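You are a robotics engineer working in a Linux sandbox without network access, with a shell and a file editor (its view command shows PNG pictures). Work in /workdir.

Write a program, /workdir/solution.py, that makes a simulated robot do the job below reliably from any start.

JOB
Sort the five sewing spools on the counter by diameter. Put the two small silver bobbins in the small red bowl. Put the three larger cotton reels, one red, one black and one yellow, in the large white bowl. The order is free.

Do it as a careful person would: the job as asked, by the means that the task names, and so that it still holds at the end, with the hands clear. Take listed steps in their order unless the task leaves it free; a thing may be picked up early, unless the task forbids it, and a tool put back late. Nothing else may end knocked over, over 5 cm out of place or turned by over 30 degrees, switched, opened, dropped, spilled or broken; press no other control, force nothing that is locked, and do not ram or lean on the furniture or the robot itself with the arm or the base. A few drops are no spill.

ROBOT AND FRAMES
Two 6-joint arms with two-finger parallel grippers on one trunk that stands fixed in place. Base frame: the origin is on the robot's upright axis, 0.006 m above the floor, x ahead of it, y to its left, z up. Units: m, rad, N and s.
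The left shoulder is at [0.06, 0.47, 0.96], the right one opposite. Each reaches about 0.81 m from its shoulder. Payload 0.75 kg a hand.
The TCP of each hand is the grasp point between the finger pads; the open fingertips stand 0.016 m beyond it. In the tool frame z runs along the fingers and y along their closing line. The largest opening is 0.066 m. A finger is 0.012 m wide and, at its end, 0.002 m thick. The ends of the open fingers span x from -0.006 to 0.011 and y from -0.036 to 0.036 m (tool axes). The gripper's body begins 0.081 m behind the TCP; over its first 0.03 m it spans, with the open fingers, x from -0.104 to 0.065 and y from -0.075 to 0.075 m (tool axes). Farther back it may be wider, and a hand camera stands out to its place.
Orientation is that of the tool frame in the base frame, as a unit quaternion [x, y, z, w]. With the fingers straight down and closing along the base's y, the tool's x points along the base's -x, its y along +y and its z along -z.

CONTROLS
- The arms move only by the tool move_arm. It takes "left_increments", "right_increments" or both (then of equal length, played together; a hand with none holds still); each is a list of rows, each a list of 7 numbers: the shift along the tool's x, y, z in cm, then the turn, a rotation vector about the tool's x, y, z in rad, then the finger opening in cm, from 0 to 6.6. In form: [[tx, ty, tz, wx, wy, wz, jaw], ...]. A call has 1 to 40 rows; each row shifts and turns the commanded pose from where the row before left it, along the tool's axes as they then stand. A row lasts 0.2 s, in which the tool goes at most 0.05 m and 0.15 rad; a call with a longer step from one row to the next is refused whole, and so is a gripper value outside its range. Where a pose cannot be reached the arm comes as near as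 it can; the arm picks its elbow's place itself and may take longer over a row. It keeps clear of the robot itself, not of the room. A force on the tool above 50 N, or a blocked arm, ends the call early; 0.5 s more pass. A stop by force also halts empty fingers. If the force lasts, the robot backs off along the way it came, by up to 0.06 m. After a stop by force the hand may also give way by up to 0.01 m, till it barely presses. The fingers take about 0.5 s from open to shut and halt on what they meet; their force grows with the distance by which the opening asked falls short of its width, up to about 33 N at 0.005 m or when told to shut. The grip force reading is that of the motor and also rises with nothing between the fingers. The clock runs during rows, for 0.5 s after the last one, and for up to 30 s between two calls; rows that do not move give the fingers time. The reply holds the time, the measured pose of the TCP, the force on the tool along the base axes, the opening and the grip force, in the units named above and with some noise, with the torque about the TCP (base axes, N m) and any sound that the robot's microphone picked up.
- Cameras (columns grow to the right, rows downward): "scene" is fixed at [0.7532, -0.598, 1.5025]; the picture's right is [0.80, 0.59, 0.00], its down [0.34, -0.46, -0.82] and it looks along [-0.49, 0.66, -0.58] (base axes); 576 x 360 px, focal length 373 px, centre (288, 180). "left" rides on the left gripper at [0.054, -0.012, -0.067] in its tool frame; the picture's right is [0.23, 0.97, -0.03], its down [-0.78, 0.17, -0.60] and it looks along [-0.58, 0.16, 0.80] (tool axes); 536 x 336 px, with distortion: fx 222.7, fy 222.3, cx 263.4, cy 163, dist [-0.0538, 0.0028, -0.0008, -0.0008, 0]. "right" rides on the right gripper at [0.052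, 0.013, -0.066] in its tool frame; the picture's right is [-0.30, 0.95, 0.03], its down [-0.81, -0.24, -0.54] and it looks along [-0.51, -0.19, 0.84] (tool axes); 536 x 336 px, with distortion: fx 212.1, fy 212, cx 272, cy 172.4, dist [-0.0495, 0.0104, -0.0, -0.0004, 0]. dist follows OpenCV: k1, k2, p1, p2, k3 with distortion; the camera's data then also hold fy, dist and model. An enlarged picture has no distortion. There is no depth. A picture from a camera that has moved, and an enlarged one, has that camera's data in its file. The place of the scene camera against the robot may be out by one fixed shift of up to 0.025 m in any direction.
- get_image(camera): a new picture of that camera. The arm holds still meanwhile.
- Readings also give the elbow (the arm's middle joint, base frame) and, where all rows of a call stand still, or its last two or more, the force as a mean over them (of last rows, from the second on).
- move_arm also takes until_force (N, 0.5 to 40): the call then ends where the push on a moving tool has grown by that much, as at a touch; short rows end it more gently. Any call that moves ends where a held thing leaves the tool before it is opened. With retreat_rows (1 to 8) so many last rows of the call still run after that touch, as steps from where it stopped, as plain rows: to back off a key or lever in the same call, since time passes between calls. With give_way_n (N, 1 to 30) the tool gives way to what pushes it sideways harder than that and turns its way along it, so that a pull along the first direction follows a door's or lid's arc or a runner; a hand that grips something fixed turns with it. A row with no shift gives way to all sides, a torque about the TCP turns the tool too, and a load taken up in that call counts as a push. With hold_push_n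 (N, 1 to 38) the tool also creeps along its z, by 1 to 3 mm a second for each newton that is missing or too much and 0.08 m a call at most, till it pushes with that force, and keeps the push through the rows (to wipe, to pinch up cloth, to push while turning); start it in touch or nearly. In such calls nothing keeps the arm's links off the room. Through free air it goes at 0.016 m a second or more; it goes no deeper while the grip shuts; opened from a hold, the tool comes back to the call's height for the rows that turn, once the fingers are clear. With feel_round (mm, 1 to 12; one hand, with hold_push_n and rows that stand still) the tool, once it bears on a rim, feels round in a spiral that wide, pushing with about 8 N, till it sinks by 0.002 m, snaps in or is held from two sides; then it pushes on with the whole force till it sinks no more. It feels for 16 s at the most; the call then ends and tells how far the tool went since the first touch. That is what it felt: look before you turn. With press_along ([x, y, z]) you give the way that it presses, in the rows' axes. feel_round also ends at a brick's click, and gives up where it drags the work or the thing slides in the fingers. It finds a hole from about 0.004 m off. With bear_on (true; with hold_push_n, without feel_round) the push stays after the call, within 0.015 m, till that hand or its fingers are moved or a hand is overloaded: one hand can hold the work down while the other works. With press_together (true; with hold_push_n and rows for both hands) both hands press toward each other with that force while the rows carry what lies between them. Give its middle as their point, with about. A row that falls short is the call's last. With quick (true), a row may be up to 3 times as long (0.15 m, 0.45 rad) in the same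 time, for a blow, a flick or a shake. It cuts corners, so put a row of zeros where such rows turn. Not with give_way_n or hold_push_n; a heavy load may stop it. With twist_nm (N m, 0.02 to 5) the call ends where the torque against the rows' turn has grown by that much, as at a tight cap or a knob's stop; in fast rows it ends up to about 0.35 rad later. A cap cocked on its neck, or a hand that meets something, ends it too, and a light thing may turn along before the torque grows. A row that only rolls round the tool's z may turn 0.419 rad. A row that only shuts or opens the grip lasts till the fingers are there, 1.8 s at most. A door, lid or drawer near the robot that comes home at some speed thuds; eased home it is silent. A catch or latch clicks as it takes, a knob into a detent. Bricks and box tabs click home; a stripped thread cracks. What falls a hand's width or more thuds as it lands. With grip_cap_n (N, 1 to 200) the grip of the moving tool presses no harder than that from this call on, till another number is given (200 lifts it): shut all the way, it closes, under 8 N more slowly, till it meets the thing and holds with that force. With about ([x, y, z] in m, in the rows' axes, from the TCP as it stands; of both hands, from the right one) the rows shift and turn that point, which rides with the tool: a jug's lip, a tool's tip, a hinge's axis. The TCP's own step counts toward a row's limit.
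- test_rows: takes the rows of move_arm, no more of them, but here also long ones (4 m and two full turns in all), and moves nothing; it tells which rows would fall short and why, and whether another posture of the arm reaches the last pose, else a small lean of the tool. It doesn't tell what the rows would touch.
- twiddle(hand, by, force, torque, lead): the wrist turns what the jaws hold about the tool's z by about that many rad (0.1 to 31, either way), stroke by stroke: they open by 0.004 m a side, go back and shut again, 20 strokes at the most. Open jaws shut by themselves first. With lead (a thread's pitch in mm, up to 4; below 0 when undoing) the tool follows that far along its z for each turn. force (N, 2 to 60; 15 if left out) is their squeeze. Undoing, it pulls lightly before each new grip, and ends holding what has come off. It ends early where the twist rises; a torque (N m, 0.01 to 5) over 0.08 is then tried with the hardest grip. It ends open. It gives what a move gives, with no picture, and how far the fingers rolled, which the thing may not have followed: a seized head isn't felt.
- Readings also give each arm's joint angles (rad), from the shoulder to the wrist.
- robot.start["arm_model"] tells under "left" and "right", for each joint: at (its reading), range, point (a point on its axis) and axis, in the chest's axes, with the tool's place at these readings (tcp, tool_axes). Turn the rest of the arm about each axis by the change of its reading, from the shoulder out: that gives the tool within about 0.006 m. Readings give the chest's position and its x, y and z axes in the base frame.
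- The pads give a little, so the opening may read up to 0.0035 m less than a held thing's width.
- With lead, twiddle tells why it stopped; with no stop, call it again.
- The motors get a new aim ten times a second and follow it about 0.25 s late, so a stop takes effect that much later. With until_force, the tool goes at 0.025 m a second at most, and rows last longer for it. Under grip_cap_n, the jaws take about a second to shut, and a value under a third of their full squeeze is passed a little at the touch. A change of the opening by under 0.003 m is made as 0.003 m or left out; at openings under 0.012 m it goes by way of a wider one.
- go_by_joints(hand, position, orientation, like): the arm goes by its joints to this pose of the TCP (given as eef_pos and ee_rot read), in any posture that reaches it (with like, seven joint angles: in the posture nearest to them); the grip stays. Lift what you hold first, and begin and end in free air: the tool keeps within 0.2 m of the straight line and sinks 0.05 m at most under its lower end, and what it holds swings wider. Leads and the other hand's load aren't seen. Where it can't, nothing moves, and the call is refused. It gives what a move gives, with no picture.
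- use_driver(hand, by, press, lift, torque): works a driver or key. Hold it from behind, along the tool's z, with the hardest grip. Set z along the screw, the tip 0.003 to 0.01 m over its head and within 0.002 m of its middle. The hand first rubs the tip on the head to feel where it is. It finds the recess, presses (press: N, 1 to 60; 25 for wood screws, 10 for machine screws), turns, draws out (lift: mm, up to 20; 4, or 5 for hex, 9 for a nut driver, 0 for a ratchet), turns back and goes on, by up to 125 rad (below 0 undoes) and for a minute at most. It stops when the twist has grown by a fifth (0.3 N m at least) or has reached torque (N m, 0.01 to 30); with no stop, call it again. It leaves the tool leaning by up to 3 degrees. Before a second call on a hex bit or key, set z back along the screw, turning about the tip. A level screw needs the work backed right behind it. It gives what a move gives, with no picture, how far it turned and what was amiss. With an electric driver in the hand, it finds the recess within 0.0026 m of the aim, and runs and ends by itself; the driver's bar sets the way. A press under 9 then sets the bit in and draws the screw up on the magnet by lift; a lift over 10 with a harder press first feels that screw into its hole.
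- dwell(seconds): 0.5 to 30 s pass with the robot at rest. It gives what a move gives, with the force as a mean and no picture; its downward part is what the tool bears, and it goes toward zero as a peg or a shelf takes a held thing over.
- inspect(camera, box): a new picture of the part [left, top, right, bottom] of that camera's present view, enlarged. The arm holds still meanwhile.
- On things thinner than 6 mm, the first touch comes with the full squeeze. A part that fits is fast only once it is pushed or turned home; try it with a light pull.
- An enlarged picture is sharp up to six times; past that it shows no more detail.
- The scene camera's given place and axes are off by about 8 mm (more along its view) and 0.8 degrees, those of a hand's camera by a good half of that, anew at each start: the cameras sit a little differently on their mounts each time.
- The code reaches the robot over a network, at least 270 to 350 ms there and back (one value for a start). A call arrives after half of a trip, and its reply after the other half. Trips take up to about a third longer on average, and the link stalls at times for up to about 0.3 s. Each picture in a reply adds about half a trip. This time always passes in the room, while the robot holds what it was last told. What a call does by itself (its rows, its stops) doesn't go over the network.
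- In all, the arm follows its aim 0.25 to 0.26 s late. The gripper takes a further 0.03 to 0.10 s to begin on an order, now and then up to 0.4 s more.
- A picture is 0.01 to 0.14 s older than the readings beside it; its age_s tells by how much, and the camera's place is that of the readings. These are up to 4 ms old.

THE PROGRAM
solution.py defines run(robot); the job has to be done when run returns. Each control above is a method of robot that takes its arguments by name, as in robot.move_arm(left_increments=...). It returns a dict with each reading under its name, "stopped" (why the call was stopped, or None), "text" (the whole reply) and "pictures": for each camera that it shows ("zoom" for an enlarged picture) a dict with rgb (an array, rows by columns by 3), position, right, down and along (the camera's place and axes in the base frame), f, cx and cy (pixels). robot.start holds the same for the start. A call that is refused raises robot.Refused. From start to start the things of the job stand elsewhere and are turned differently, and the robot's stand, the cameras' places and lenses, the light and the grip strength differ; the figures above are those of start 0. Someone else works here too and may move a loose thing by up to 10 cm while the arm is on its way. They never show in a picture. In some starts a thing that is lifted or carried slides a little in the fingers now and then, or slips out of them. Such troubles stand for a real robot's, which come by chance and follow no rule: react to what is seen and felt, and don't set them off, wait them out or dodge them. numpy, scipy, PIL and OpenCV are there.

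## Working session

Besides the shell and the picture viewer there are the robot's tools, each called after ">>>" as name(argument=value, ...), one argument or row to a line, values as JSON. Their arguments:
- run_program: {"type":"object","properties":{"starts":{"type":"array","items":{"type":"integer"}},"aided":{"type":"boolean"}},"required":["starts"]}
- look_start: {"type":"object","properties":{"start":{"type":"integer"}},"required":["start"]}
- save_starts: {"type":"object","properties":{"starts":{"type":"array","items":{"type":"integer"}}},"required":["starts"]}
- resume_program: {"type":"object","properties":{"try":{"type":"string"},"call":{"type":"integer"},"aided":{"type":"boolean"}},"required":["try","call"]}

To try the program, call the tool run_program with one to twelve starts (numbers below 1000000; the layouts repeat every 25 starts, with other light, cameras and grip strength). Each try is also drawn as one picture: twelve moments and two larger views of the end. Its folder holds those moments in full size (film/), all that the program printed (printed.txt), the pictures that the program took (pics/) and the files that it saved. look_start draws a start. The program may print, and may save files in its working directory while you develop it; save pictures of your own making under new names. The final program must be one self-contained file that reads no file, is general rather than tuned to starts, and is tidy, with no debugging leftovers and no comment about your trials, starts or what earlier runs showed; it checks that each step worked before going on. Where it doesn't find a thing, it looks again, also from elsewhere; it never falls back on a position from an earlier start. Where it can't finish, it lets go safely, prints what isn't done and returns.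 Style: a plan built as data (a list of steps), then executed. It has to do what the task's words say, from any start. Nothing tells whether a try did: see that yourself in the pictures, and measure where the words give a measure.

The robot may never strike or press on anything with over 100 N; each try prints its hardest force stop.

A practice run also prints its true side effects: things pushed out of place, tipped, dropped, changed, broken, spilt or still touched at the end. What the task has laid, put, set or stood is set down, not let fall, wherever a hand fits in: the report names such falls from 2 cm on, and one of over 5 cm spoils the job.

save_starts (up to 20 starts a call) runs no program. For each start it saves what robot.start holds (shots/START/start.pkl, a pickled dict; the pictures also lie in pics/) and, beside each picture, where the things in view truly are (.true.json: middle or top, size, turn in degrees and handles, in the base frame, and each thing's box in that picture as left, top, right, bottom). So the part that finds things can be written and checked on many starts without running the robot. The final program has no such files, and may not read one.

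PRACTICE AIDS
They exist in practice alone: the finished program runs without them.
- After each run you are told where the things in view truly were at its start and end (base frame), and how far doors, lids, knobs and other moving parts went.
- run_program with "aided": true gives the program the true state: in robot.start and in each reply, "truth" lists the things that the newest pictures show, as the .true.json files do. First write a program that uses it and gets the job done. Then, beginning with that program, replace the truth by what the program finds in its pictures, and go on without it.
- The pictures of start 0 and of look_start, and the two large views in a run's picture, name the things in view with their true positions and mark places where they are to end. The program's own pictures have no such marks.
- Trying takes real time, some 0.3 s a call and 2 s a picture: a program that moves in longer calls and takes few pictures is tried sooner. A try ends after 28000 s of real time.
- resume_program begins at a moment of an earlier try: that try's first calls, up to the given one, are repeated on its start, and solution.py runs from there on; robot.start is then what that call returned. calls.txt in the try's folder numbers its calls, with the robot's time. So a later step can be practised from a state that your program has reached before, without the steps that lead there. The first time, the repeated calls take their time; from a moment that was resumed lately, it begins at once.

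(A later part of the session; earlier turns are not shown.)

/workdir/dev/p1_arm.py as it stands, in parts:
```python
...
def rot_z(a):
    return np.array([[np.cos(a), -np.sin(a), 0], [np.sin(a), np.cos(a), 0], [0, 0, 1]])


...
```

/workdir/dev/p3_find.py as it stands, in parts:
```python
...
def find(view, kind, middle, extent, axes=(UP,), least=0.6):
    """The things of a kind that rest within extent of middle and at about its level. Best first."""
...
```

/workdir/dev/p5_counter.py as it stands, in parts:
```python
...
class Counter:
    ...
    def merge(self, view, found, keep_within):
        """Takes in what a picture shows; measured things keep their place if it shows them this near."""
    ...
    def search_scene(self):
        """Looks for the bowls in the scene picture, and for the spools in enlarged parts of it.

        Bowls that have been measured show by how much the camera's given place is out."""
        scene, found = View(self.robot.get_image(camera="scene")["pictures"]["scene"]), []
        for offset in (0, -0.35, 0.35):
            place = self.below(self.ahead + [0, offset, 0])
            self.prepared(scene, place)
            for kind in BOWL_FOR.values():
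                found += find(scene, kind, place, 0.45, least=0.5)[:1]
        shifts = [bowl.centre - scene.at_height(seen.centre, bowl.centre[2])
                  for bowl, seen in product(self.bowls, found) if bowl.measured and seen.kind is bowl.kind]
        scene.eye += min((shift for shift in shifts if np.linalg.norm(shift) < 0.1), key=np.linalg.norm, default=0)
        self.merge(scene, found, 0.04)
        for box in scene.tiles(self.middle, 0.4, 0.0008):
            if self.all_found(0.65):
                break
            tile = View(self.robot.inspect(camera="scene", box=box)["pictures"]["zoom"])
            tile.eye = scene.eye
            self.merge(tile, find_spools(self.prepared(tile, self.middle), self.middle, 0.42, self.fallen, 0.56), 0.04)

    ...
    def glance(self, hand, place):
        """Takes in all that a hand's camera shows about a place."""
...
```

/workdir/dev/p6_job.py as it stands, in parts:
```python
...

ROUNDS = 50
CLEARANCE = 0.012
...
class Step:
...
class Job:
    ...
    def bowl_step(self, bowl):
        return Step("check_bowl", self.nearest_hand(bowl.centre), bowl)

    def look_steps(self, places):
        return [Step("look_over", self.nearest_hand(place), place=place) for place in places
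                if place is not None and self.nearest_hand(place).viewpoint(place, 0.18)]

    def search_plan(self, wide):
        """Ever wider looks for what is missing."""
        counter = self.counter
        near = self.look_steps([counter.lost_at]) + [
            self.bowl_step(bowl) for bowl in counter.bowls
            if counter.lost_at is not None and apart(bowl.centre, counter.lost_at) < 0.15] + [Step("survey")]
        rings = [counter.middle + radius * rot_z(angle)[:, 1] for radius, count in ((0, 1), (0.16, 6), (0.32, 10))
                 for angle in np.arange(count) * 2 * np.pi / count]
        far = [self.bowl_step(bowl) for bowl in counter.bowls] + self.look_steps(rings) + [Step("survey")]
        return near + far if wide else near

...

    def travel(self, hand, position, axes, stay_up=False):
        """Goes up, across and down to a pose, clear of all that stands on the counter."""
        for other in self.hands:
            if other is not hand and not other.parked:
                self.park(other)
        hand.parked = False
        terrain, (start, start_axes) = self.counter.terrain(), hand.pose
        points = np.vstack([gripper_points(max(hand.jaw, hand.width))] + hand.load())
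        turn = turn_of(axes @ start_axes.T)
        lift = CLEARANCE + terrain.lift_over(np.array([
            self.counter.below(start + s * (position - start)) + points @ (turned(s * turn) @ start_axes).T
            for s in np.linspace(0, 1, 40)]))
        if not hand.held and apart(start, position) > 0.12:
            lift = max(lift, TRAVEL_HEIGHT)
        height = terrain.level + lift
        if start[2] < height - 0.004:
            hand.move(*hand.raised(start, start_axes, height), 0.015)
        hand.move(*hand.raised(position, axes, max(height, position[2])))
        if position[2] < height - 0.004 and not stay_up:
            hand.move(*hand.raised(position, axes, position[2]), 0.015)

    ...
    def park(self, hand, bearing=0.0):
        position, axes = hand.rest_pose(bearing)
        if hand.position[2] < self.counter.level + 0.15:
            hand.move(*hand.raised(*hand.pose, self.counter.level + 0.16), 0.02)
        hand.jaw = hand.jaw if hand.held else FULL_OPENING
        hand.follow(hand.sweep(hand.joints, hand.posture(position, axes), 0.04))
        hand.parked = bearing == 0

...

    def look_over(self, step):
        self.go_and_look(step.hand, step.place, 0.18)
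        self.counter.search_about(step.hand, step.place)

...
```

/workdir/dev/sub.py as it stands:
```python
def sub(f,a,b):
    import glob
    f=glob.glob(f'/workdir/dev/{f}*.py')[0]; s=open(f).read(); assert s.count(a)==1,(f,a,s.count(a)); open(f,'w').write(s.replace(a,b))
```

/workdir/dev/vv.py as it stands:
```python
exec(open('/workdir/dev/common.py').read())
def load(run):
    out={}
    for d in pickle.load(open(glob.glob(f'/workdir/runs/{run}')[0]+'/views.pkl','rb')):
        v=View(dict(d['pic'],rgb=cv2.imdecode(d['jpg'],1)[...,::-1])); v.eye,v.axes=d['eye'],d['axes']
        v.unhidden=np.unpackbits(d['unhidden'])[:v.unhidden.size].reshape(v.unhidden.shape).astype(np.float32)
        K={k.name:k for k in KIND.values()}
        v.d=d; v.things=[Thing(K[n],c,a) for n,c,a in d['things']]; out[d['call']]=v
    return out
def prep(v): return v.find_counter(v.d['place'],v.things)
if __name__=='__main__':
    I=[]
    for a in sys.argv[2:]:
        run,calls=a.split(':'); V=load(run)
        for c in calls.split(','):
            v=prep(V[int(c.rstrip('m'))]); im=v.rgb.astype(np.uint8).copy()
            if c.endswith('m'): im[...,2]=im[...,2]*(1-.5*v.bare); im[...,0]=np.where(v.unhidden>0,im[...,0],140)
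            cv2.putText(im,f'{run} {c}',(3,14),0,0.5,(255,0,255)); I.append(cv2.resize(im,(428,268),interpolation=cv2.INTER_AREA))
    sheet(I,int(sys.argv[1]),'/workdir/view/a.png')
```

View /workdir/view/a.png

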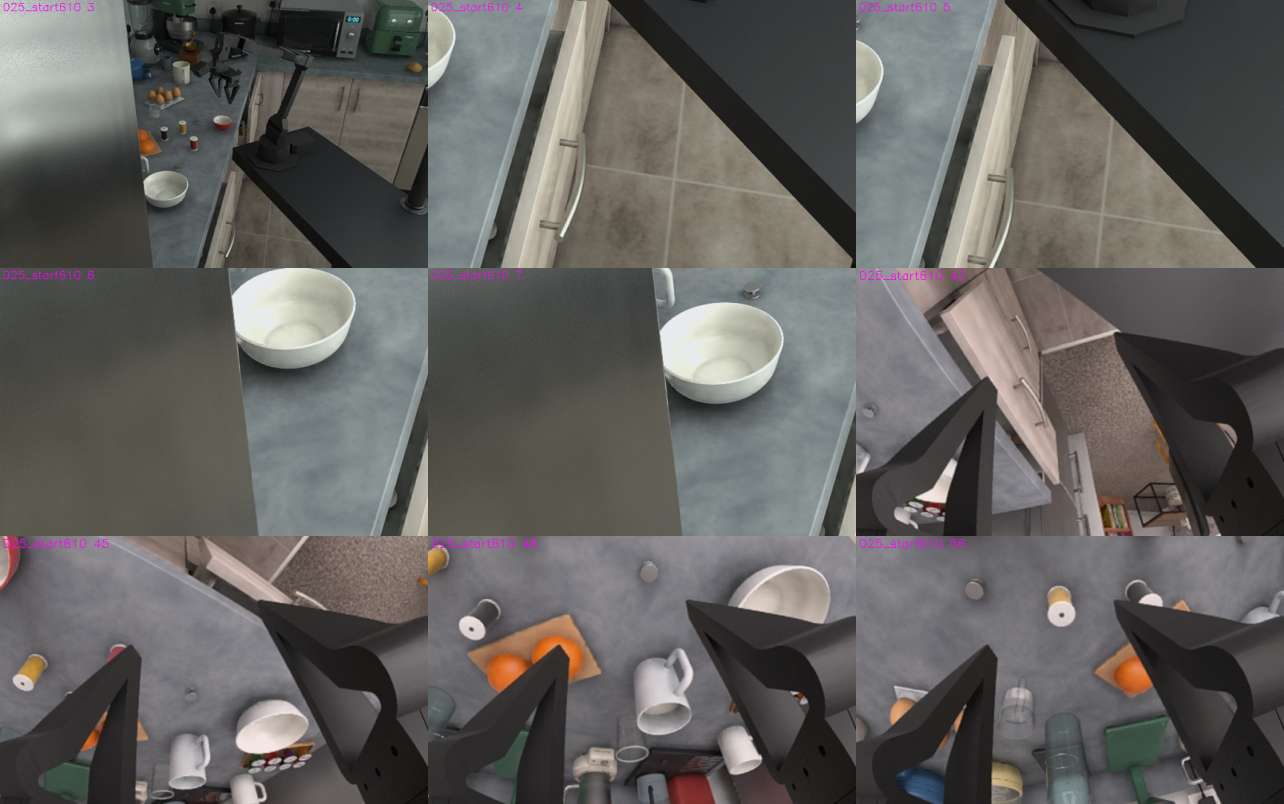

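```bash
cd /workdir/dev; cat > _e.py <<'EOF'
from sub import sub
sub('p5','''        for offset in (0, -0.35, 0.35):''','''        for offset in (0, -0.45, 0.45):''')
sub('p5','''find(scene, kind, place, 0.45, least=0.5)[:1]''','''find(scene, kind, place, 0.5, least=0.5)[:1]''')
sub('p5','''        scene.eye += min((shift for shift in shifts if np.linalg.norm(shift) < 0.1), key=np.linalg.norm, default=0)
        self.merge(scene, found, 0.04)
''','''        shift = min((shift for shift in shifts if np.linalg.norm(shift) < 0.1), key=np.linalg.norm, default=0)
        scene.eye += shift
        self.merge(scene, [replace(seen, centre=seen.centre + shift) for seen in found], 0.04)
''')
sub('p6','ROUNDS = 50','ROUNDS = 70')
sub('p6','''        far = [self.bowl_step(bowl) for bowl in counter.bowls] + self.look_steps(rings) + [Step("survey")]
''','''        round_about = [Step("look_out", hand, place=hand.shoulder + 0.4 * rot_z(hand.sign * bearing)[:, 0])
                       for hand, bearing in product(self.hands, (1.2, 0.6, 0, -0.6))]
        far = [*round_about, *map(self.bowl_step, counter.bowls), *self.look_steps(rings), Step("survey")]
''')
sub('p6','''        for other in self.hands:
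            if other is not hand and not other.parked:
                self.park(other)
        hand.parked = False
''','''        self.make_way_for(hand)
''')
sub('p6','''    def travel(self, hand''','''    def make_way_for(self, hand):
        for other in self.hands:
            if other is not hand and not other.parked:
                self.park(other)
        hand.parked = False

    def travel(self, hand''')
sub('p6','''    def look_over(self, step):''','''    def look_out(self, step):
        """Looks toward a place from high up, with the arm drawn back."""
        self.make_way_for(step.hand)
        self.park(step.hand, step.hand.sign * step.hand.bearing(step.place))
        self.counter.glance(step.hand, step.place)

    def look_over(self, step):''')
EOF
python3 _e.py; rm _e.py; cat data.py | head -30; cat t_bowls.py | head -30
```

```text
import pickle,glob,cv2,numpy as np
np.set_printoptions(precision=1,suppress=True,linewidth=200)
def dec(p): return dict(p,rgb=cv2.imdecode(p['rgb'],1)[...,::-1].copy())
def runs(pat='00[67]_*'):
    for f in sorted(glob.glob(f'/workdir/runs/{pat}/log.pkl')):
        st,log=pickle.load(open(f,'rb'))
        for l in log: l['pic']=dec(l['pic'])
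        yield f.split('/')[-2],st,log
exec(open('/workdir/dev/vv.py').read().split("if __name")[0])
from multiprocessing import Pool
def do(run):
    out=[]
    for c,v in load(run).items():
        by=v.d['by']; tag='scene' if 'search_scene' in by else 'glance' if 'glance' in by else None
        if not tag or (tag=='scene' and v.focal[0]>520): continue
        if 'carry' in by: tag='carry'
        prep(v); pl=v.d['place'].copy(); ext=.8 if tag=='scene' else .25
        for n in('dip bowl','cereal bowl'):
            k=KIND[n]; F=find(v,k,pl,ext,least=.3); T=[t for t in v.d['truth'] if t['name']==n]; used=[]
            for t in T:
                used=[f for f in F if apart(f.centre,t['centre'])<.06]
                if apart(t['centre'],pl)<(.04 if tag!='scene' else 1): out.append((tag,k.name,True,used[0].score if used else 0,f'{run}:{c}'))
            out+=[(tag,k.name,False,f.score,f'{run}:{c}') for f in F if f not in used]
    return out
if __name__=='__main__':
    R=[f.split('/')[-2] for p in sys.argv[1:] for f in sorted(glob.glob(f'/workdir/runs/{p}/views.pkl'))]
    with Pool(2) as p: O=sum(p.map(do,R,1),[])
    for key in sorted({o[:3] for o in O}):
        S=sorted([o[3:] for o in O if o[:3]==key],reverse=not key[2])
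        print(*key,len(S),'med %.2f'%np.median([s[0] for s in S]),' '.join(f"{s:.2f}({w.replace('_start','s')})" for s,w in S[:5]),[round(100*s) for s,_ in S[5:12]])
```

>>> save_starts(
  starts=[2010,2035,2060,2085,2101,2127,2153,2179,2205,2231,2257,2283,2309,2336,2362,2388,2414,2440,2466,2492],
)

```text
shots/2010: start.pkl, pics/000_scene.true.json, pics/000_right.true.json, pics/000_left.true.json
shots/2035: start.pkl, pics/000_scene.true.json, pics/000_right.true.json, pics/000_left.true.json
shots/2060: start.pkl, pics/000_scene.true.json, pics/000_right.true.json, pics/000_left.true.json
shots/2085: start.pkl, pics/000_scene.true.json, pics/000_right.true.json, pics/000_left.true.json
shots/2101: start.pkl, pics/000_scene.true.json, pics/000_right.true.json, pics/000_left.true.json
shots/2127: start.pkl, pics/000_scene.true.json, pics/000_right.true.json, pics/000_left.true.json
shots/2153: start.pkl, pics/000_scene.true.json, pics/000_right.true.json, pics/000_left.true.json
shots/2179: start.pkl, pics/000_scene.true.json, pics/000_right.true.json, pics/000_left.true.json
shots/2205: start.pkl, pics/000_scene.true.json, pics/000_right.true.json, pics/000_left.true.json
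shots/2231: start.pkl, pics/000_scene.true.json, pics/000_right.true.json, pics/000_left.true.json
shots/2257: start.pkl, pics/000_scene.true.json, pics/000_right.true.json, pics/000_left.true.json
shots/2283: start.pkl, pics/000_scene.true.json, pics/000_right.true.json, pics/000_left.true.json
shots/2309: start.pkl, pics/000_scene.true.json, pics/000_right.true.json, pics/000_left.true.json
shots/2336: start.pkl, pics/000_scene.true.json, pics/000_right.true.json, pics/000_left.true.json
shots/2362: start.pkl, pics/000_scene.true.json, pics/000_right.true.json, pics/000_left.true.json
shots/2388: start.pkl, pics/000_scene.true.json, pics/000_right.true.json, pics/000_left.true.json
shots/2414: start.pkl, pics/000_scene.true.json, pics/000_right.true.json, pics/000_left.true.json
shots/2440: start.pkl, pics/000_scene.true.json, pics/000_right.true.json, pics/000_left.true.json
shots/2466: start.pkl, pics/000_scene.true.json, pics/000_right.true.json, pics/000_left.true.json
shots/2492: start.pkl, pics/000_scene.true.json, pics/000_right.true.json, pics/000_left.true.json
```

>>> save_starts(
  starts=[2518,2544,2570,2596,2622,2648,2674,2700,2735,2760,2786,2812,2846,2858,2879,2905,2948,2972,2985,3011],
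)

```text
shots/2518: start.pkl, pics/000_scene.true.json, pics/000_right.true.json, pics/000_left.true.json
shots/2544: start.pkl, pics/000_scene.true.json, pics/000_right.true.json, pics/000_left.true.json
shots/2570: start.pkl, pics/000_scene.true.json, pics/000_right.true.json, pics/000_left.true.json
shots/2596: start.pkl, pics/000_scene.true.json, pics/000_right.true.json, pics/000_left.true.json
shots/2622: start.pkl, pics/000_scene.true.json, pics/000_right.true.json, pics/000_left.true.json
shots/2648: start.pkl, pics/000_scene.true.json, pics/000_right.true.json, pics/000_left.true.json
shots/2674: start.pkl, pics/000_scene.true.json, pics/000_right.true.json, pics/000_left.true.json
shots/2700: start.pkl, pics/000_scene.true.json, pics/000_right.true.json, pics/000_left.true.json
shots/2735: start.pkl, pics/000_scene.true.json, pics/000_right.true.json, pics/000_left.true.json
shots/2760: start.pkl, pics/000_scene.true.json, pics/000_right.true.json, pics/000_left.true.json
shots/2786: start.pkl, pics/000_scene.true.json, pics/000_right.true.json, pics/000_left.true.json
shots/2812: start.pkl, pics/000_scene.true.json, pics/000_right.true.json, pics/000_left.true.json
shots/2846: start.pkl, pics/000_scene.true.json, pics/000_right.true.json, pics/000_left.true.json
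shots/2858: start.pkl, pics/000_scene.true.json, pics/000_right.true.json, pics/000_left.true.json
shots/2879: start.pkl, pics/000_scene.true.json, pics/000_right.true.json, pics/000_left.true.json
shots/2905: start.pkl, pics/000_scene.true.json, pics/000_right.true.json, pics/000_left.true.json
shots/2948: start.pkl, pics/000_scene.true.json, pics/000_right.true.json, pics/000_left.true.json
shots/2972: start.pkl, pics/000_scene.true.json, pics/000_right.true.json, pics/000_left.true.json
shots/2985: start.pkl, pics/000_scene.true.json, pics/000_right.true.json, pics/000_left.true.json
shots/3011: start.pkl, pics/000_scene.true.json, pics/000_right.true.json, pics/000_left.true.json
```

```bash
cd /workdir; ls; ls dev; wc -l dev/p*.py; cat dev/build.sh
```

```text
dev
pics
runs
shots
solution.py
start0
view
__pycache__
build.sh
camoff.pkl
camshift.pkl
collect.py
common.py
data.py
debug.py
det.pkl
ends.sh
final_v1.py
fing.py
fitj.py
fitj2.py
fitm.py
fitm2.py
jd.pkl
jd.py
kin.py
lib0.py
mont.py
old
p1_arm.py
p2_view.py
p3_find.py
p4_hand.py
p5_counter.py
p6_job.py
plot.py
sheet.py
show.py
sight.pkl
sight.py
sub.py
t_all.py
t_bowl.py
t_bowls.py
t_bowls2.py
t_cling.py
t_det.py
t_err.py
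t_fing.py
t_grasp.py
t_learn.py
t_rel.py
t_route.py
t_show.py
t_terr.py
truth.py
vv.py
when.py
x_drop.py
x_lay.py
x_lay2.py
x_stick.py
  234 dev/p1_arm.py
  216 dev/p2_view.py
  262 dev/p3_find.py
  343 dev/p4_hand.py
  219 dev/p5_counter.py
  315 dev/p6_job.py
   13 dev/plot.py
 1602 total
#!/bin/sh
cd /workdir; cat dev/p[1-9]_*.py > solution.py
[ "$1" = final ] || cat dev/debug.py >> solution.py
python3 -m py_compile solution.py; rm -rf __pycache__; wc -l solution.py
```

```bash
cd /workdir; cat dev/p5_*.py dev/p6_*.py
```

```text
# ---------------------------------------------------------------- what is where

SURE = {BOBBIN: 0.65, REEL: 0.7, RED_BOWL: 0.7, WHITE_BOWL: 0.7}  # least score of a thing seen from close by
TRIES_FOR_EACH = 6


class Counter:
    """What is known of the counter and of the things on it."""

    def __init__(self, robot, hands):
        self.robot = robot
        self.scene_eye = np.array(robot.start["pictures"]["scene"]["position"])
        self.ahead = np.mean([hand.base for hand in hands], 0) + [0.42, 0, 0]
        self.level = self.ahead[2]  # a first guess, till the hands' cameras have measured it
        self.things = []  # bowls and loose spools
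        self.sorted = []  # spools in their bowl
        self.views = []
        self.footing = []  # places that are known to bear something
        self.mistaken = []  # what turned out to be something else
        self.fallen = set()  # kinds of spool that may lie on their sides
        self.lost_at, self.searches = None, 0

    def bowl(self, kind):
        return max((thing for thing in self.things if thing.kind is kind),
                   key=lambda thing: thing.score + thing.measured, default=None)

    @property
    def bowls(self):
        return [bowl for bowl in map(self.bowl, BOWL_FOR.values()) if bowl]

    @property
    def middle(self):
        return self.below(np.mean(([bowl.centre for bowl in self.bowls] + [self.ahead])[:2], 0))

    def below(self, point):
        return np.r_[point[:2], self.level]

    def lacking(self, kind):
        """How many spools of this kind have not been seen in their bowl."""
        return max(kind.count - sum(spool.measured for spool in self.sorted if spool.kind is kind), 0)

    def loose(self, kind):
        """The spools that are still to be sorted, the likeliest first."""
        spools = [thing for thing in self.things
                  if thing.kind is kind and len(thing.failed) < TRIES_FOR_EACH and not self.in_its_bowl(thing)]
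        spools.sort(key=lambda spool: 0.1 * len(spool.failed) - 0.15 * spool.upright - spool.score)
        return spools[:self.lacking(kind)]

    def missing(self, least=0.0):
        """The kinds of spool of which too few have been found with more than this score."""
        return {kind for kind in BOWL_FOR
                if sum(spool.score > least for spool in self.loose(kind)) < self.lacking(kind)}

    def all_found(self, least=0.0):
        return len(self.bowls) == 2 and not self.missing(least)

    def terrain(self, without=None):
        things = [thing for thing in self.things if thing.measured or thing in self.bowls + self.loose(thing.kind)]
        return Terrain(self.middle, things + self.sorted, self.views[-30:], without)

    def prepared(self, view, place):
        return view.find_counter(self.below(place), self.things)

    def in_its_bowl(self, spool):
        bowl = self.bowl(BOWL_FOR.get(spool.kind))
        return bowl is not None and apart(spool.centre, bowl.centre) < bowl.kind.radius - 0.004

    def update(self, thing, seen):
        """Moves a known thing to where it was seen; what is in a bowl goes with it."""
        for spool in self.sorted:
            if thing is self.bowl(BOWL_FOR[spool.kind]):
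                spool.centre = spool.centre + (seen.centre - thing.centre) * [1, 1, 0]
        thing.centre, thing.axis = seen.centre, UP if seen.upright else seen.axis
        thing.score = max(thing.score, seen.score)

    def lose(self, thing, place):
        """Begins a new search for a thing that was last at this place."""
        self.lost_at, self.searches = self.below(place), 0
        self.fallen.add(thing.kind)

    def doubt(self, thing, gone):
        """Drops a thing that has gone or never was there; a bowl that has been measured gets a second look first."""
        if thing.kind.inside and thing.measured:
            thing.measured = False
            return
        self.things.remove(thing)
        if gone:
            self.lose(thing, thing.centre)
        else:
            self.mistaken.append(thing)

    def merge(self, view, found, keep_within):
        """Takes in what a picture shows; measured things keep their place if it shows them this near."""
        for seen in found:
            if np.linalg.norm(seen.centre - view.eye) > 0.15:  # too far for its size to tell its distance
                seen.centre = view.at_height(seen.centre, self.level + seen.half_height)
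        new, known = [seen for seen in distinct(found) if not self.in_its_bowl(seen)], list(self.things)
        for thing, seen in sorted(product(known, new), key=lambda pair: apart(pair[0].centre, pair[1].centre)):
            distance = apart(thing.centre, seen.centre)
            reach = 0.14 if thing.kind.inside or view.is_bare(thing.centre) else 0.04
            if thing.kind is seen.kind and thing in known and seen in new and distance < reach:
                known.remove(thing)
                new.remove(seen)
                if distance > keep_within * thing.measured:
                    self.update(thing, seen)
                    thing.measured = thing.measured and distance < 0.04
        self.things += [seen for seen in new if seen.score > 0.8 or not any(
            other.kind is seen.kind and apart(other.centre, seen.centre) < 0.025 for other in self.mistaken)]

    def search_scene(self):
        """Looks for the bowls in the scene picture, and for the spools in enlarged parts of it.

        Bowls that have been measured show by how much the camera's given place is out."""
        scene, found = View(self.robot.get_image(camera="scene")["pictures"]["scene"]), []
        for offset in (0, -0.45, 0.45):
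            place = self.below(self.ahead + [0, offset, 0])
            self.prepared(scene, place)
            for kind in BOWL_FOR.values():
                found += find(scene, kind, place, 0.5, least=0.5)[:1]
        shifts = [bowl.centre - scene.at_height(seen.centre, bowl.centre[2])
                  for bowl, seen in product(self.bowls, found) if bowl.measured and seen.kind is bowl.kind]
        shift = min((shift for shift in shifts if np.linalg.norm(shift) < 0.1), key=np.linalg.norm, default=0)
        scene.eye += shift
        self.merge(scene, [replace(seen, centre=seen.centre + shift) for seen in found], 0.04)
        for box in scene.tiles(self.middle, 0.4, 0.0008):
            if self.all_found(0.65):
                break
            tile = View(self.robot.inspect(camera="scene", box=box)["pictures"]["zoom"])
            tile.eye = scene.eye
            self.merge(tile, find_spools(self.prepared(tile, self.middle), self.middle, 0.42, self.fallen, 0.56), 0.04)

    def take_in(self, view, place):
        place = self.below(place)
        for kind in BOWL_FOR.values():
            self.merge(view, find(view, kind, place, 0.25, least=0.75)[:1], 0.006)
        spools = find_spools(view, place, 0.2, self.fallen, 0.63)
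        self.merge(view, spools, 0.004)
        self.footing += [spool.centre for spool in spools if spool.score > 0.8]

    def glance(self, hand, place):
        """Takes in all that a hand's camera shows about a place."""
        view = self.prepared(hand.look(), place)
        self.take_in(view, place)
        for earlier in self.views:
            earlier.shed()
        self.views.append(view)
        return view

    def search_about(self, hand, place):
        """A glance, and enlarged pictures of the specks in it that may be a missing bobbin."""
        view = self.glance(hand, place)
        specks = [speck for speck in find(view, BOBBIN, self.below(place), 0.2, LYING, 0.3)
                  if all(apart(speck.centre, thing.centre) > thing.kind.radius + 0.025 for thing in self.things)]
        for speck in specks[:3]:
            if BOBBIN in self.missing():
                zoom = self.prepared(hand.look(speck.hull(0.04)), speck.centre)
                self.merge(zoom, find_spools(zoom, self.below(speck.centre), 0.04, self.fallen, 0.63), 0.004)

    def close_up(self, hand, thing):
        """The thing as an enlarged picture shows it, or None. The counter may seem higher or lower from here."""
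        kind, place = thing.kind, self.below(thing.centre)
        least = SURE[kind] - 0.18 * bool(hand.held)  # a held spool hides much of a bowl
        for reach in (0.015, 0.045):
            zoom, found = self.prepared(hand.look(thing.hull(reach)), place), []
            for rise in (0, -1, 1, -2, 2):
                if kind.inside:
                    found += find(zoom, kind, place + 0.012 * rise * UP, reach + 0.03, least=least)
                elif not found or found[0].score < 0.86:
                    found += find_spools(zoom, place + 0.006 * rise * UP, reach + 0.04, self.fallen & {kind}, least)
                found = distinct(seen for seen in found
                                 if seen.kind is kind and apart(seen.centre, place) < max(reach, 0.025))
            if found:
                return min(found, key=lambda seen: apart(seen.centre, place) - 0.1 * seen.score)
        return None

    def examine(self, hand, thing):
        """Finds a thing again with a hand's camera and measures it; False if it has been moved some way off."""
        expected, axes = thing.centre, hand.pose[1]
        view = self.glance(hand, expected)
        if apart(thing.centre, expected) > 0.04:
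            return False
        seen = self.close_up(hand, thing)
        if seen is None:
            self.doubt(thing, gone=thing.measured or view.is_bare(thing.centre))
            raise Trouble(f"the {thing} is not where it was thought to be")
        self.level = hand.learn(seen, thing)
        if np.linalg.norm(turn_of(hand.pose[1] @ axes.T)) > 0.01:
            self.take_in(hand.mounted(view), expected)
        self.update(thing, seen)
        thing.measured = True
        self.things = [other for other in self.things if other is thing or not (
            self.in_its_bowl(other)
            or (other.kind is thing.kind and apart(other.centre, thing.centre) < 1.4 * thing.kind.radius))]
        self.footing.append(thing.centre)
        return True

    def count_in(self, hand, bowl):
        """Looks into a bowl. A spool that was put there counts once it is seen, and as long as it is not missed."""
        kind = next(kind for kind in BOWL_FOR if BOWL_FOR[kind] is bowl.kind)
        zoom = self.prepared(hand.look(bowl.hull(0.01)), bowl.centre)
        zoom.crowded = True
        floor = self.below(bowl.centre) + bowl.kind.inside[0][1] * UP
        found = [seen for seen in find_spools(zoom, floor, 0.6 * bowl.kind.radius, {kind}, 0.5) if seen.kind is kind]
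        for seen in found:
            seen.centre = zoom.at_height(seen.centre, max(seen.centre[2], floor[2] + seen.half_height - 0.002))
        new, missed = list(found), [spool for spool in self.sorted if spool.kind is kind]
        for spool, seen in sorted(product(missed, new), key=lambda pair: np.linalg.norm(
                pair[0].centre - pair[1].centre) - 0.03 * pair[1].score):
            if spool in missed and seen in new and (seen.score > 0.62 or apart(spool.centre, seen.centre) < 0.012):
                missed.remove(spool)
                new.remove(seen)
                spool.centre, spool.axis, spool.measured = seen.centre, seen.axis, True
        uncovered = zoom.without(seen.hull() for seen in found)
        for spool in missed:
            spool.measured = ((spool.measured and not uncovered.sees(spool.top))
                              or (kind is REEL and shows_thread(uncovered, spool.centre, bowl)))
        self.sorted += [replace(seen, measured=True) for seen in new if seen.score > 0.75]


# ---------------------------------------------------------------- the job

ROUNDS = 70
CLEARANCE = 0.012
TRAVEL_HEIGHT = 0.125
CRAMPED = 5  # the cost of a grasp from which on the gripper may touch other things
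STEEPEST_IN_BOWL = {REEL: np.radians(38), BOBBIN: np.radians(26)}


@dataclass
class Step:
    action: str  # a method of Job
    hand: Hand = None
    thing: Thing = None
    taker: Hand = None  # the hand that takes a spool on from the counter, if it does not go straight to its bowl
    place: np.ndarray = None


def effort(hand, point):
    """The lean that the hand needs to work above a point; of two hands that need none, the nearer wins."""
    return least_tilt(hand, point + 0.04 * UP) + 0.01 * apart(point, hand.shoulder)


class Job:
    def __init__(self, robot):
        self.hands = [Hand(robot, side) for side in ("left", "right")]
        self.counter = Counter(robot, self.hands)
        self.troubles = (Trouble, robot.Refused)
        self.setbacks = 0

    # ------------------------------------------------------------ planning

    def plan(self):
        """The steps that are left, as things are known now."""
        counter = self.counter
        if any(hand.held for hand in self.hands):
            return self.unloading_plan()
        steps = [self.bowl_step(bowl) for bowl in counter.bowls[::-1] if not bowl.measured]
        if steps:
            return steps + self.look_steps([counter.middle])
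        for kind, bowl_kind in BOWL_FOR.items():
            spools = counter.loose(kind) if counter.bowl(bowl_kind) else []
            spools.sort(key=lambda spool: (not spool.upright, effort(self.nearest_hand(spool.top), spool.top)))
            for spool in spools:
                steps += self.route(spool, counter.bowl(bowl_kind))
        if counter.all_found():
            return steps
        if counter.searches and not steps:
            counter.fallen |= counter.missing()
        search = self.search_plan(wide=not steps)[counter.searches:][:1]
        counter.searches += len(search)
        return search or steps

    def unloading_plan(self):
        """After a setback, a spool that is still held goes back on the counter, clear of the bowls."""
        look = [] if all(bowl.measured for bowl in self.counter.bowls) else ["survey"]
        return [Step(action, hand, hand.spool, hand) for hand in self.hands if hand.held
                for action in ("check_grip", *look, "set_down")]

    def nearest_hand(self, point):
        return min(self.hands, key=lambda hand: apart(point, hand.shoulder))

    def bowl_step(self, bowl):
        return Step("check_bowl", self.nearest_hand(bowl.centre), bowl)

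    def look_steps(self, places):
        return [Step("look_over", self.nearest_hand(place), place=place) for place in places
                if place is not None and self.nearest_hand(place).viewpoint(place, 0.18)]

    def search_plan(self, wide):
        """Ever wider looks for what is missing."""
        counter = self.counter
        near = self.look_steps([counter.lost_at]) + [
            self.bowl_step(bowl) for bowl in counter.bowls
            if counter.lost_at is not None and apart(bowl.centre, counter.lost_at) < 0.15] + [Step("survey")]
        rings = [counter.middle + radius * rot_z(angle)[:, 1] for radius, count in ((0, 1), (0.16, 6), (0.32, 10))
                 for angle in np.arange(count) * 2 * np.pi / count]
        round_about = [Step("look_out", hand, place=hand.shoulder + 0.4 * rot_z(hand.sign * bearing)[:, 0])
                       for hand, bearing in product(self.hands, (1.2, 0.6, 0, -0.6))]
        far = [*round_about, *map(self.bowl_step, counter.bowls), *self.look_steps(rings), Step("survey")]
        return near + far if wide else near

    def route(self, spool, bowl):
        """One hand takes the spool to its bowl, unless a change of grip on the counter lets it arrive more upright."""
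        def steepest(hand, place):
            return max(effort(hand, np.r_[place[:2], spool.top[2]]), effort(hand, bowl.top))

        terrain = self.counter.terrain(spool)
        able = self.able_hands(spool, terrain) if spool.measured else self.hands
        carrier = min(able, key=lambda hand: steepest(hand, spool.centre))
        giver, taker = min(able, key=lambda hand: effort(hand, spool.top)), self.nearest_hand(bowl.centre)
        lean = steepest(carrier, spool.centre)
        if lean > STEEPEST_IN_BOWL[spool.kind] and any(
                steepest(taker, place) < lean - 0.1 - 0.02 * cost
                for place, cost in self.meeting_places(terrain, spool, giver, taker)[:1]):
            return [Step("pick", giver, spool, taker), Step("set_down", giver, spool, taker),
                    Step("pick", taker, spool), Step("put", taker, spool)]
        return [Step("pick", carrier, spool), Step("put", carrier, spool)]

    def able_hands(self, spool, terrain):
        """Both hands, unless one of them has far less room to take the spool than the other."""
        grasps = {hand: plan_grasp(hand, spool, terrain, 0, None) for hand in self.hands}
        costs = {hand: grasp.cost if grasp else np.inf for hand, grasp in grasps.items()}
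        return [hand for hand in self.hands if costs[hand] <= min(costs.values()) + CRAMPED]

    def meeting_places(self, terrain, spool, giver, taker):
        """Roomy places, with their costs, that both hands reach and that lie among the places known to bear."""
        places, room = terrain.clear_spots()
        footing = cv2.convexHull(np.float32(self.counter.footing)[:, :2].copy())
        outside = -np.array([cv2.pointPolygonTest(footing, tuple(place), True) for place in places])
        costs = (4 * ramp(room, 0.06, 0.02) ** 2 + 1200 * np.maximum(outside, 0) ** 2
                 + apart(places, self.counter.middle)
                 + sum(weight * ramp(apart(places, hand.shoulder), 0.5, 0.9) ** 2
                       for hand, weight in ((giver, 6), (taker, 12))))
        chosen = []
        for i in np.argsort(costs)[:800]:
            if len(chosen) < 40 and all(apart(places[i], place) > 0.02 for place, _ in chosen):
                place = self.counter.below(places[i])
                waiting = replace(spool, centre=place + spool.half_height * UP)
                chosen.append((place, costs[i] + 0.5 * crowding(taker, waiting, terrain)))
        return sorted(chosen, key=lambda choice: choice[1])[:10]

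    @staticmethod
    def places_in(bowl, hand):
        """Places on a bowl's floor, with their costs; the first ones leave room for the spools to come."""
        places = ([(0.021, 30, 0), (0.021, -90, 1), (0.021, 150, 2)] if bowl.kind is WHITE_BOWL
                  else [(0.013, 0, 0), (0.011, 180, 1)])
        places += [(places[0][0] + 0.001, angle, 3) for angle in range(0, 360, 30)] + [(0, 0, 4)]
        return [(bowl.centre + distance * rot_z(hand.bearing(bowl.centre) + np.radians(angle))[:, 0], cost)
                for distance, angle, cost in places]

    # ------------------------------------------------------------ moving about

    def make_way_for(self, hand):
        for other in self.hands:
            if other is not hand and not other.parked:
                self.park(other)
        hand.parked = False

    def travel(self, hand, position, axes, stay_up=False):
        """Goes up, across and down to a pose, clear of all that stands on the counter."""
        self.make_way_for(hand)
        terrain, (start, start_axes) = self.counter.terrain(), hand.pose
        points = np.vstack([gripper_points(max(hand.jaw, hand.width))] + hand.load())
        turn = turn_of(axes @ start_axes.T)
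        lift = CLEARANCE + terrain.lift_over(np.array([
            self.counter.below(start + s * (position - start)) + points @ (turned(s * turn) @ start_axes).T
            for s in np.linspace(0, 1, 40)]))
        if not hand.held and apart(start, position) > 0.12:
            lift = max(lift, TRAVEL_HEIGHT)
        height = terrain.level + lift
        if start[2] < height - 0.004:
            hand.move(*hand.raised(start, start_axes, height), 0.015)
        hand.move(*hand.raised(position, axes, max(height, position[2])))
        if position[2] < height - 0.004 and not stay_up:
            hand.move(*hand.raised(position, axes, position[2]), 0.015)

    def standoff(self, distance):
        """After each setback, things are looked at from another distance."""
        return distance + 0.02 * (self.setbacks % 3)

    def go_and_look(self, hand, point, distance):
        pose = hand.viewpoint(point, self.standoff(distance))
        if pose is None:
            raise Trouble(f"the {hand.side} hand cannot get a view of that place")
        if hand.position[2] < self.counter.level + 0.09:
            hand.move(*hand.raised(*hand.pose, self.counter.level + 0.1), 0.015)
        hand.jaw = FULL_OPENING
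        self.travel(hand, *pose)

    def go_and_examine(self, hand, thing):
        for _ in range(3):
            self.go_and_look(hand, thing.top, 0.11)
            if self.counter.examine(hand, thing):
                return
        raise Trouble(f"the {thing} does not keep still")

    def park(self, hand, bearing=0.0):
        position, axes = hand.rest_pose(bearing)
        if hand.position[2] < self.counter.level + 0.15:
            hand.move(*hand.raised(*hand.pose, self.counter.level + 0.16), 0.02)
        hand.jaw = hand.jaw if hand.held else FULL_OPENING
        hand.follow(hand.sweep(hand.joints, hand.posture(position, axes), 0.04))
        hand.parked = bearing == 0

    def carry(self, step, bowl=None):
        """Takes the held spool above a place in the bowl or on the counter, looks again, and sets it down."""
        hand, counter, release = step.hand, self.counter, None
        for _ in range(5):
            terrain, earlier = counter.terrain(), release
            places = (self.places_in(bowl, hand) if bowl
                      else self.meeting_places(terrain, hand.spool, hand, step.taker) + [(hand.spool.centre, 10)])
            release = plan_release(hand, places, terrain, earlier)
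            if release is None:
                raise Trouble(f"the {hand.side} hand finds no place for the {hand.spool}")
            goal, along = bowl.top if bowl else release.position, release.axes[:, 2]
            if earlier and release.is_near(earlier):
                outward = (release.position + release.axes @ hand.held.centre - goal) * [1, 1, 0]
                above = release.position + 0.4 * outward + (hand.spool.kind.height + 0.008) * UP
                self.travel(hand, above, release.axes)
                return hand.let_go(release)
            outlook = goal + along / along[2] * self.standoff(0.08)
            self.travel(hand, *hand.framing(outlook, release.axes, goal, 0.27), stay_up=True)
            hand.check_hold()
            if bowl:
                counter.examine(hand, bowl)
            else:
                counter.glance(hand, release.position)
        raise Trouble(f"the place for the {hand.spool} does not keep still")

    # ------------------------------------------------------------ the steps

    def survey(self, step):
        """Turns both arms out of the scene camera's sight and searches its picture."""
        for hand in sorted(self.hands, key=lambda hand: hand.parked):
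            self.park(hand, hand.bearing_clear_of(self.counter.scene_eye, disc(self.counter.middle, 0.35, 0.05)))
        self.counter.search_scene()

    def look_out(self, step):
        """Looks toward a place from high up, with the arm drawn back."""
        self.make_way_for(step.hand)
        self.park(step.hand, step.hand.sign * step.hand.bearing(step.place))
        self.counter.glance(step.hand, step.place)

    def look_over(self, step):
        self.go_and_look(step.hand, step.place, 0.18)
        self.counter.search_about(step.hand, step.place)

    def check_bowl(self, step):
        if step.hand.viewpoint(step.thing.top, self.standoff(0.11)) is None:
            self.counter.doubt(step.thing, gone=False)
        self.go_and_examine(step.hand, step.thing)
        self.counter.count_in(step.hand, step.thing)

    def pick(self, step):
        hand, spool, counter = step.hand, step.thing, self.counter
        if spool not in counter.loose(spool.kind):
            raise Trouble(f"a better look has ruled out one {spool}")
        spool.failed.append(np.eye(3))
        self.go_and_examine(hand, spool)
        goals = ([place for place, _ in self.meeting_places(counter.terrain(spool), spool, hand, step.taker)]
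                 if step.taker else [counter.bowl(BOWL_FOR[spool.kind]).top]) + [spool.centre]
        grasp = None
        for _ in range(4):
            terrain = counter.terrain(spool)
            grasp = plan_grasp(hand, spool, terrain, effort(hand, goals[0]), grasp)
            if grasp is None or (grasp.cost > CRAMPED and hand not in self.able_hands(spool, terrain)):
                raise Trouble(f"the {hand.side} hand does not get at the {spool}")
            hand.jaw, planned_at = grasp.opening, spool.centre
            hover = grasp.position + 0.024 * UP - 0.036 * grasp.axes[:, 2]
            self.travel(hand, *hand.framing(hover, grasp.axes, spool.centre, 0.13))
            if not counter.examine(hand, spool):
                raise Trouble(f"the {spool} has been moved")
            if apart(spool.centre, planned_at) < 0.008:
                break
        else:
            raise Trouble(f"the {spool} does not keep still")
        spool.failed[-1] = grasp.axes
        position = grasp_position(spool, grasp.axes)
        hand.move(position + 0.012 * UP - 0.018 * grasp.axes[:, 2], grasp.axes, 0.01)
        hand.settle(position, grasp.axes)
        hand.take(spool, grasp.width)
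        counter.things.remove(spool)
        spool.failed.pop()

    def set_down(self, step):
        self.counter.things.append(self.carry(step))

    def put(self, step):
        counter = self.counter
        bowl = counter.bowl(BOWL_FOR[step.thing.kind])
        spool = replace(self.carry(step, bowl), measured=False)
        counter.sorted.append(spool)
        self.check_bowl(replace(step, thing=bowl))
        if not spool.measured:
            counter.lose(spool, bowl.centre)
            raise Trouble(f"the {spool} is not seen in the {bowl}")

    def check_grip(self, step):
        """A spool that has left the fingers is sought below them first."""
        if not step.hand.still_holds():
            step.hand.held = None
            self.counter.lose(step.thing, step.hand.position)
            raise Trouble(f"the {step.hand.side} hand has lost the {step.thing}")

    def withdraw(self, step):
        if not step.hand.parked:
            self.park(step.hand)

    def execute(self, plan):
        """Carries out the steps, up to the first one that fails."""
        for step in plan:
            try:
                getattr(self, step.action)(step)
            except self.troubles as trouble:
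                print(f"Step {step.action} failed: {trouble}.")
                self.setbacks += 1
                return


def run(robot):
    job = Job(robot)
    for _ in range(ROUNDS):
        plan = job.plan()
        if not plan:
            break
        job.execute(plan)
    for hand in job.hands:
        job.execute(job.unloading_plan())
        job.execute([Step("withdraw", hand)])
    for kind, bowl_kind in BOWL_FOR.items():
        if job.counter.lacking(kind):
            print(f"Not done: {job.counter.lacking(kind)} {kind.name}(s) not seen in the {bowl_kind.name}.")
```

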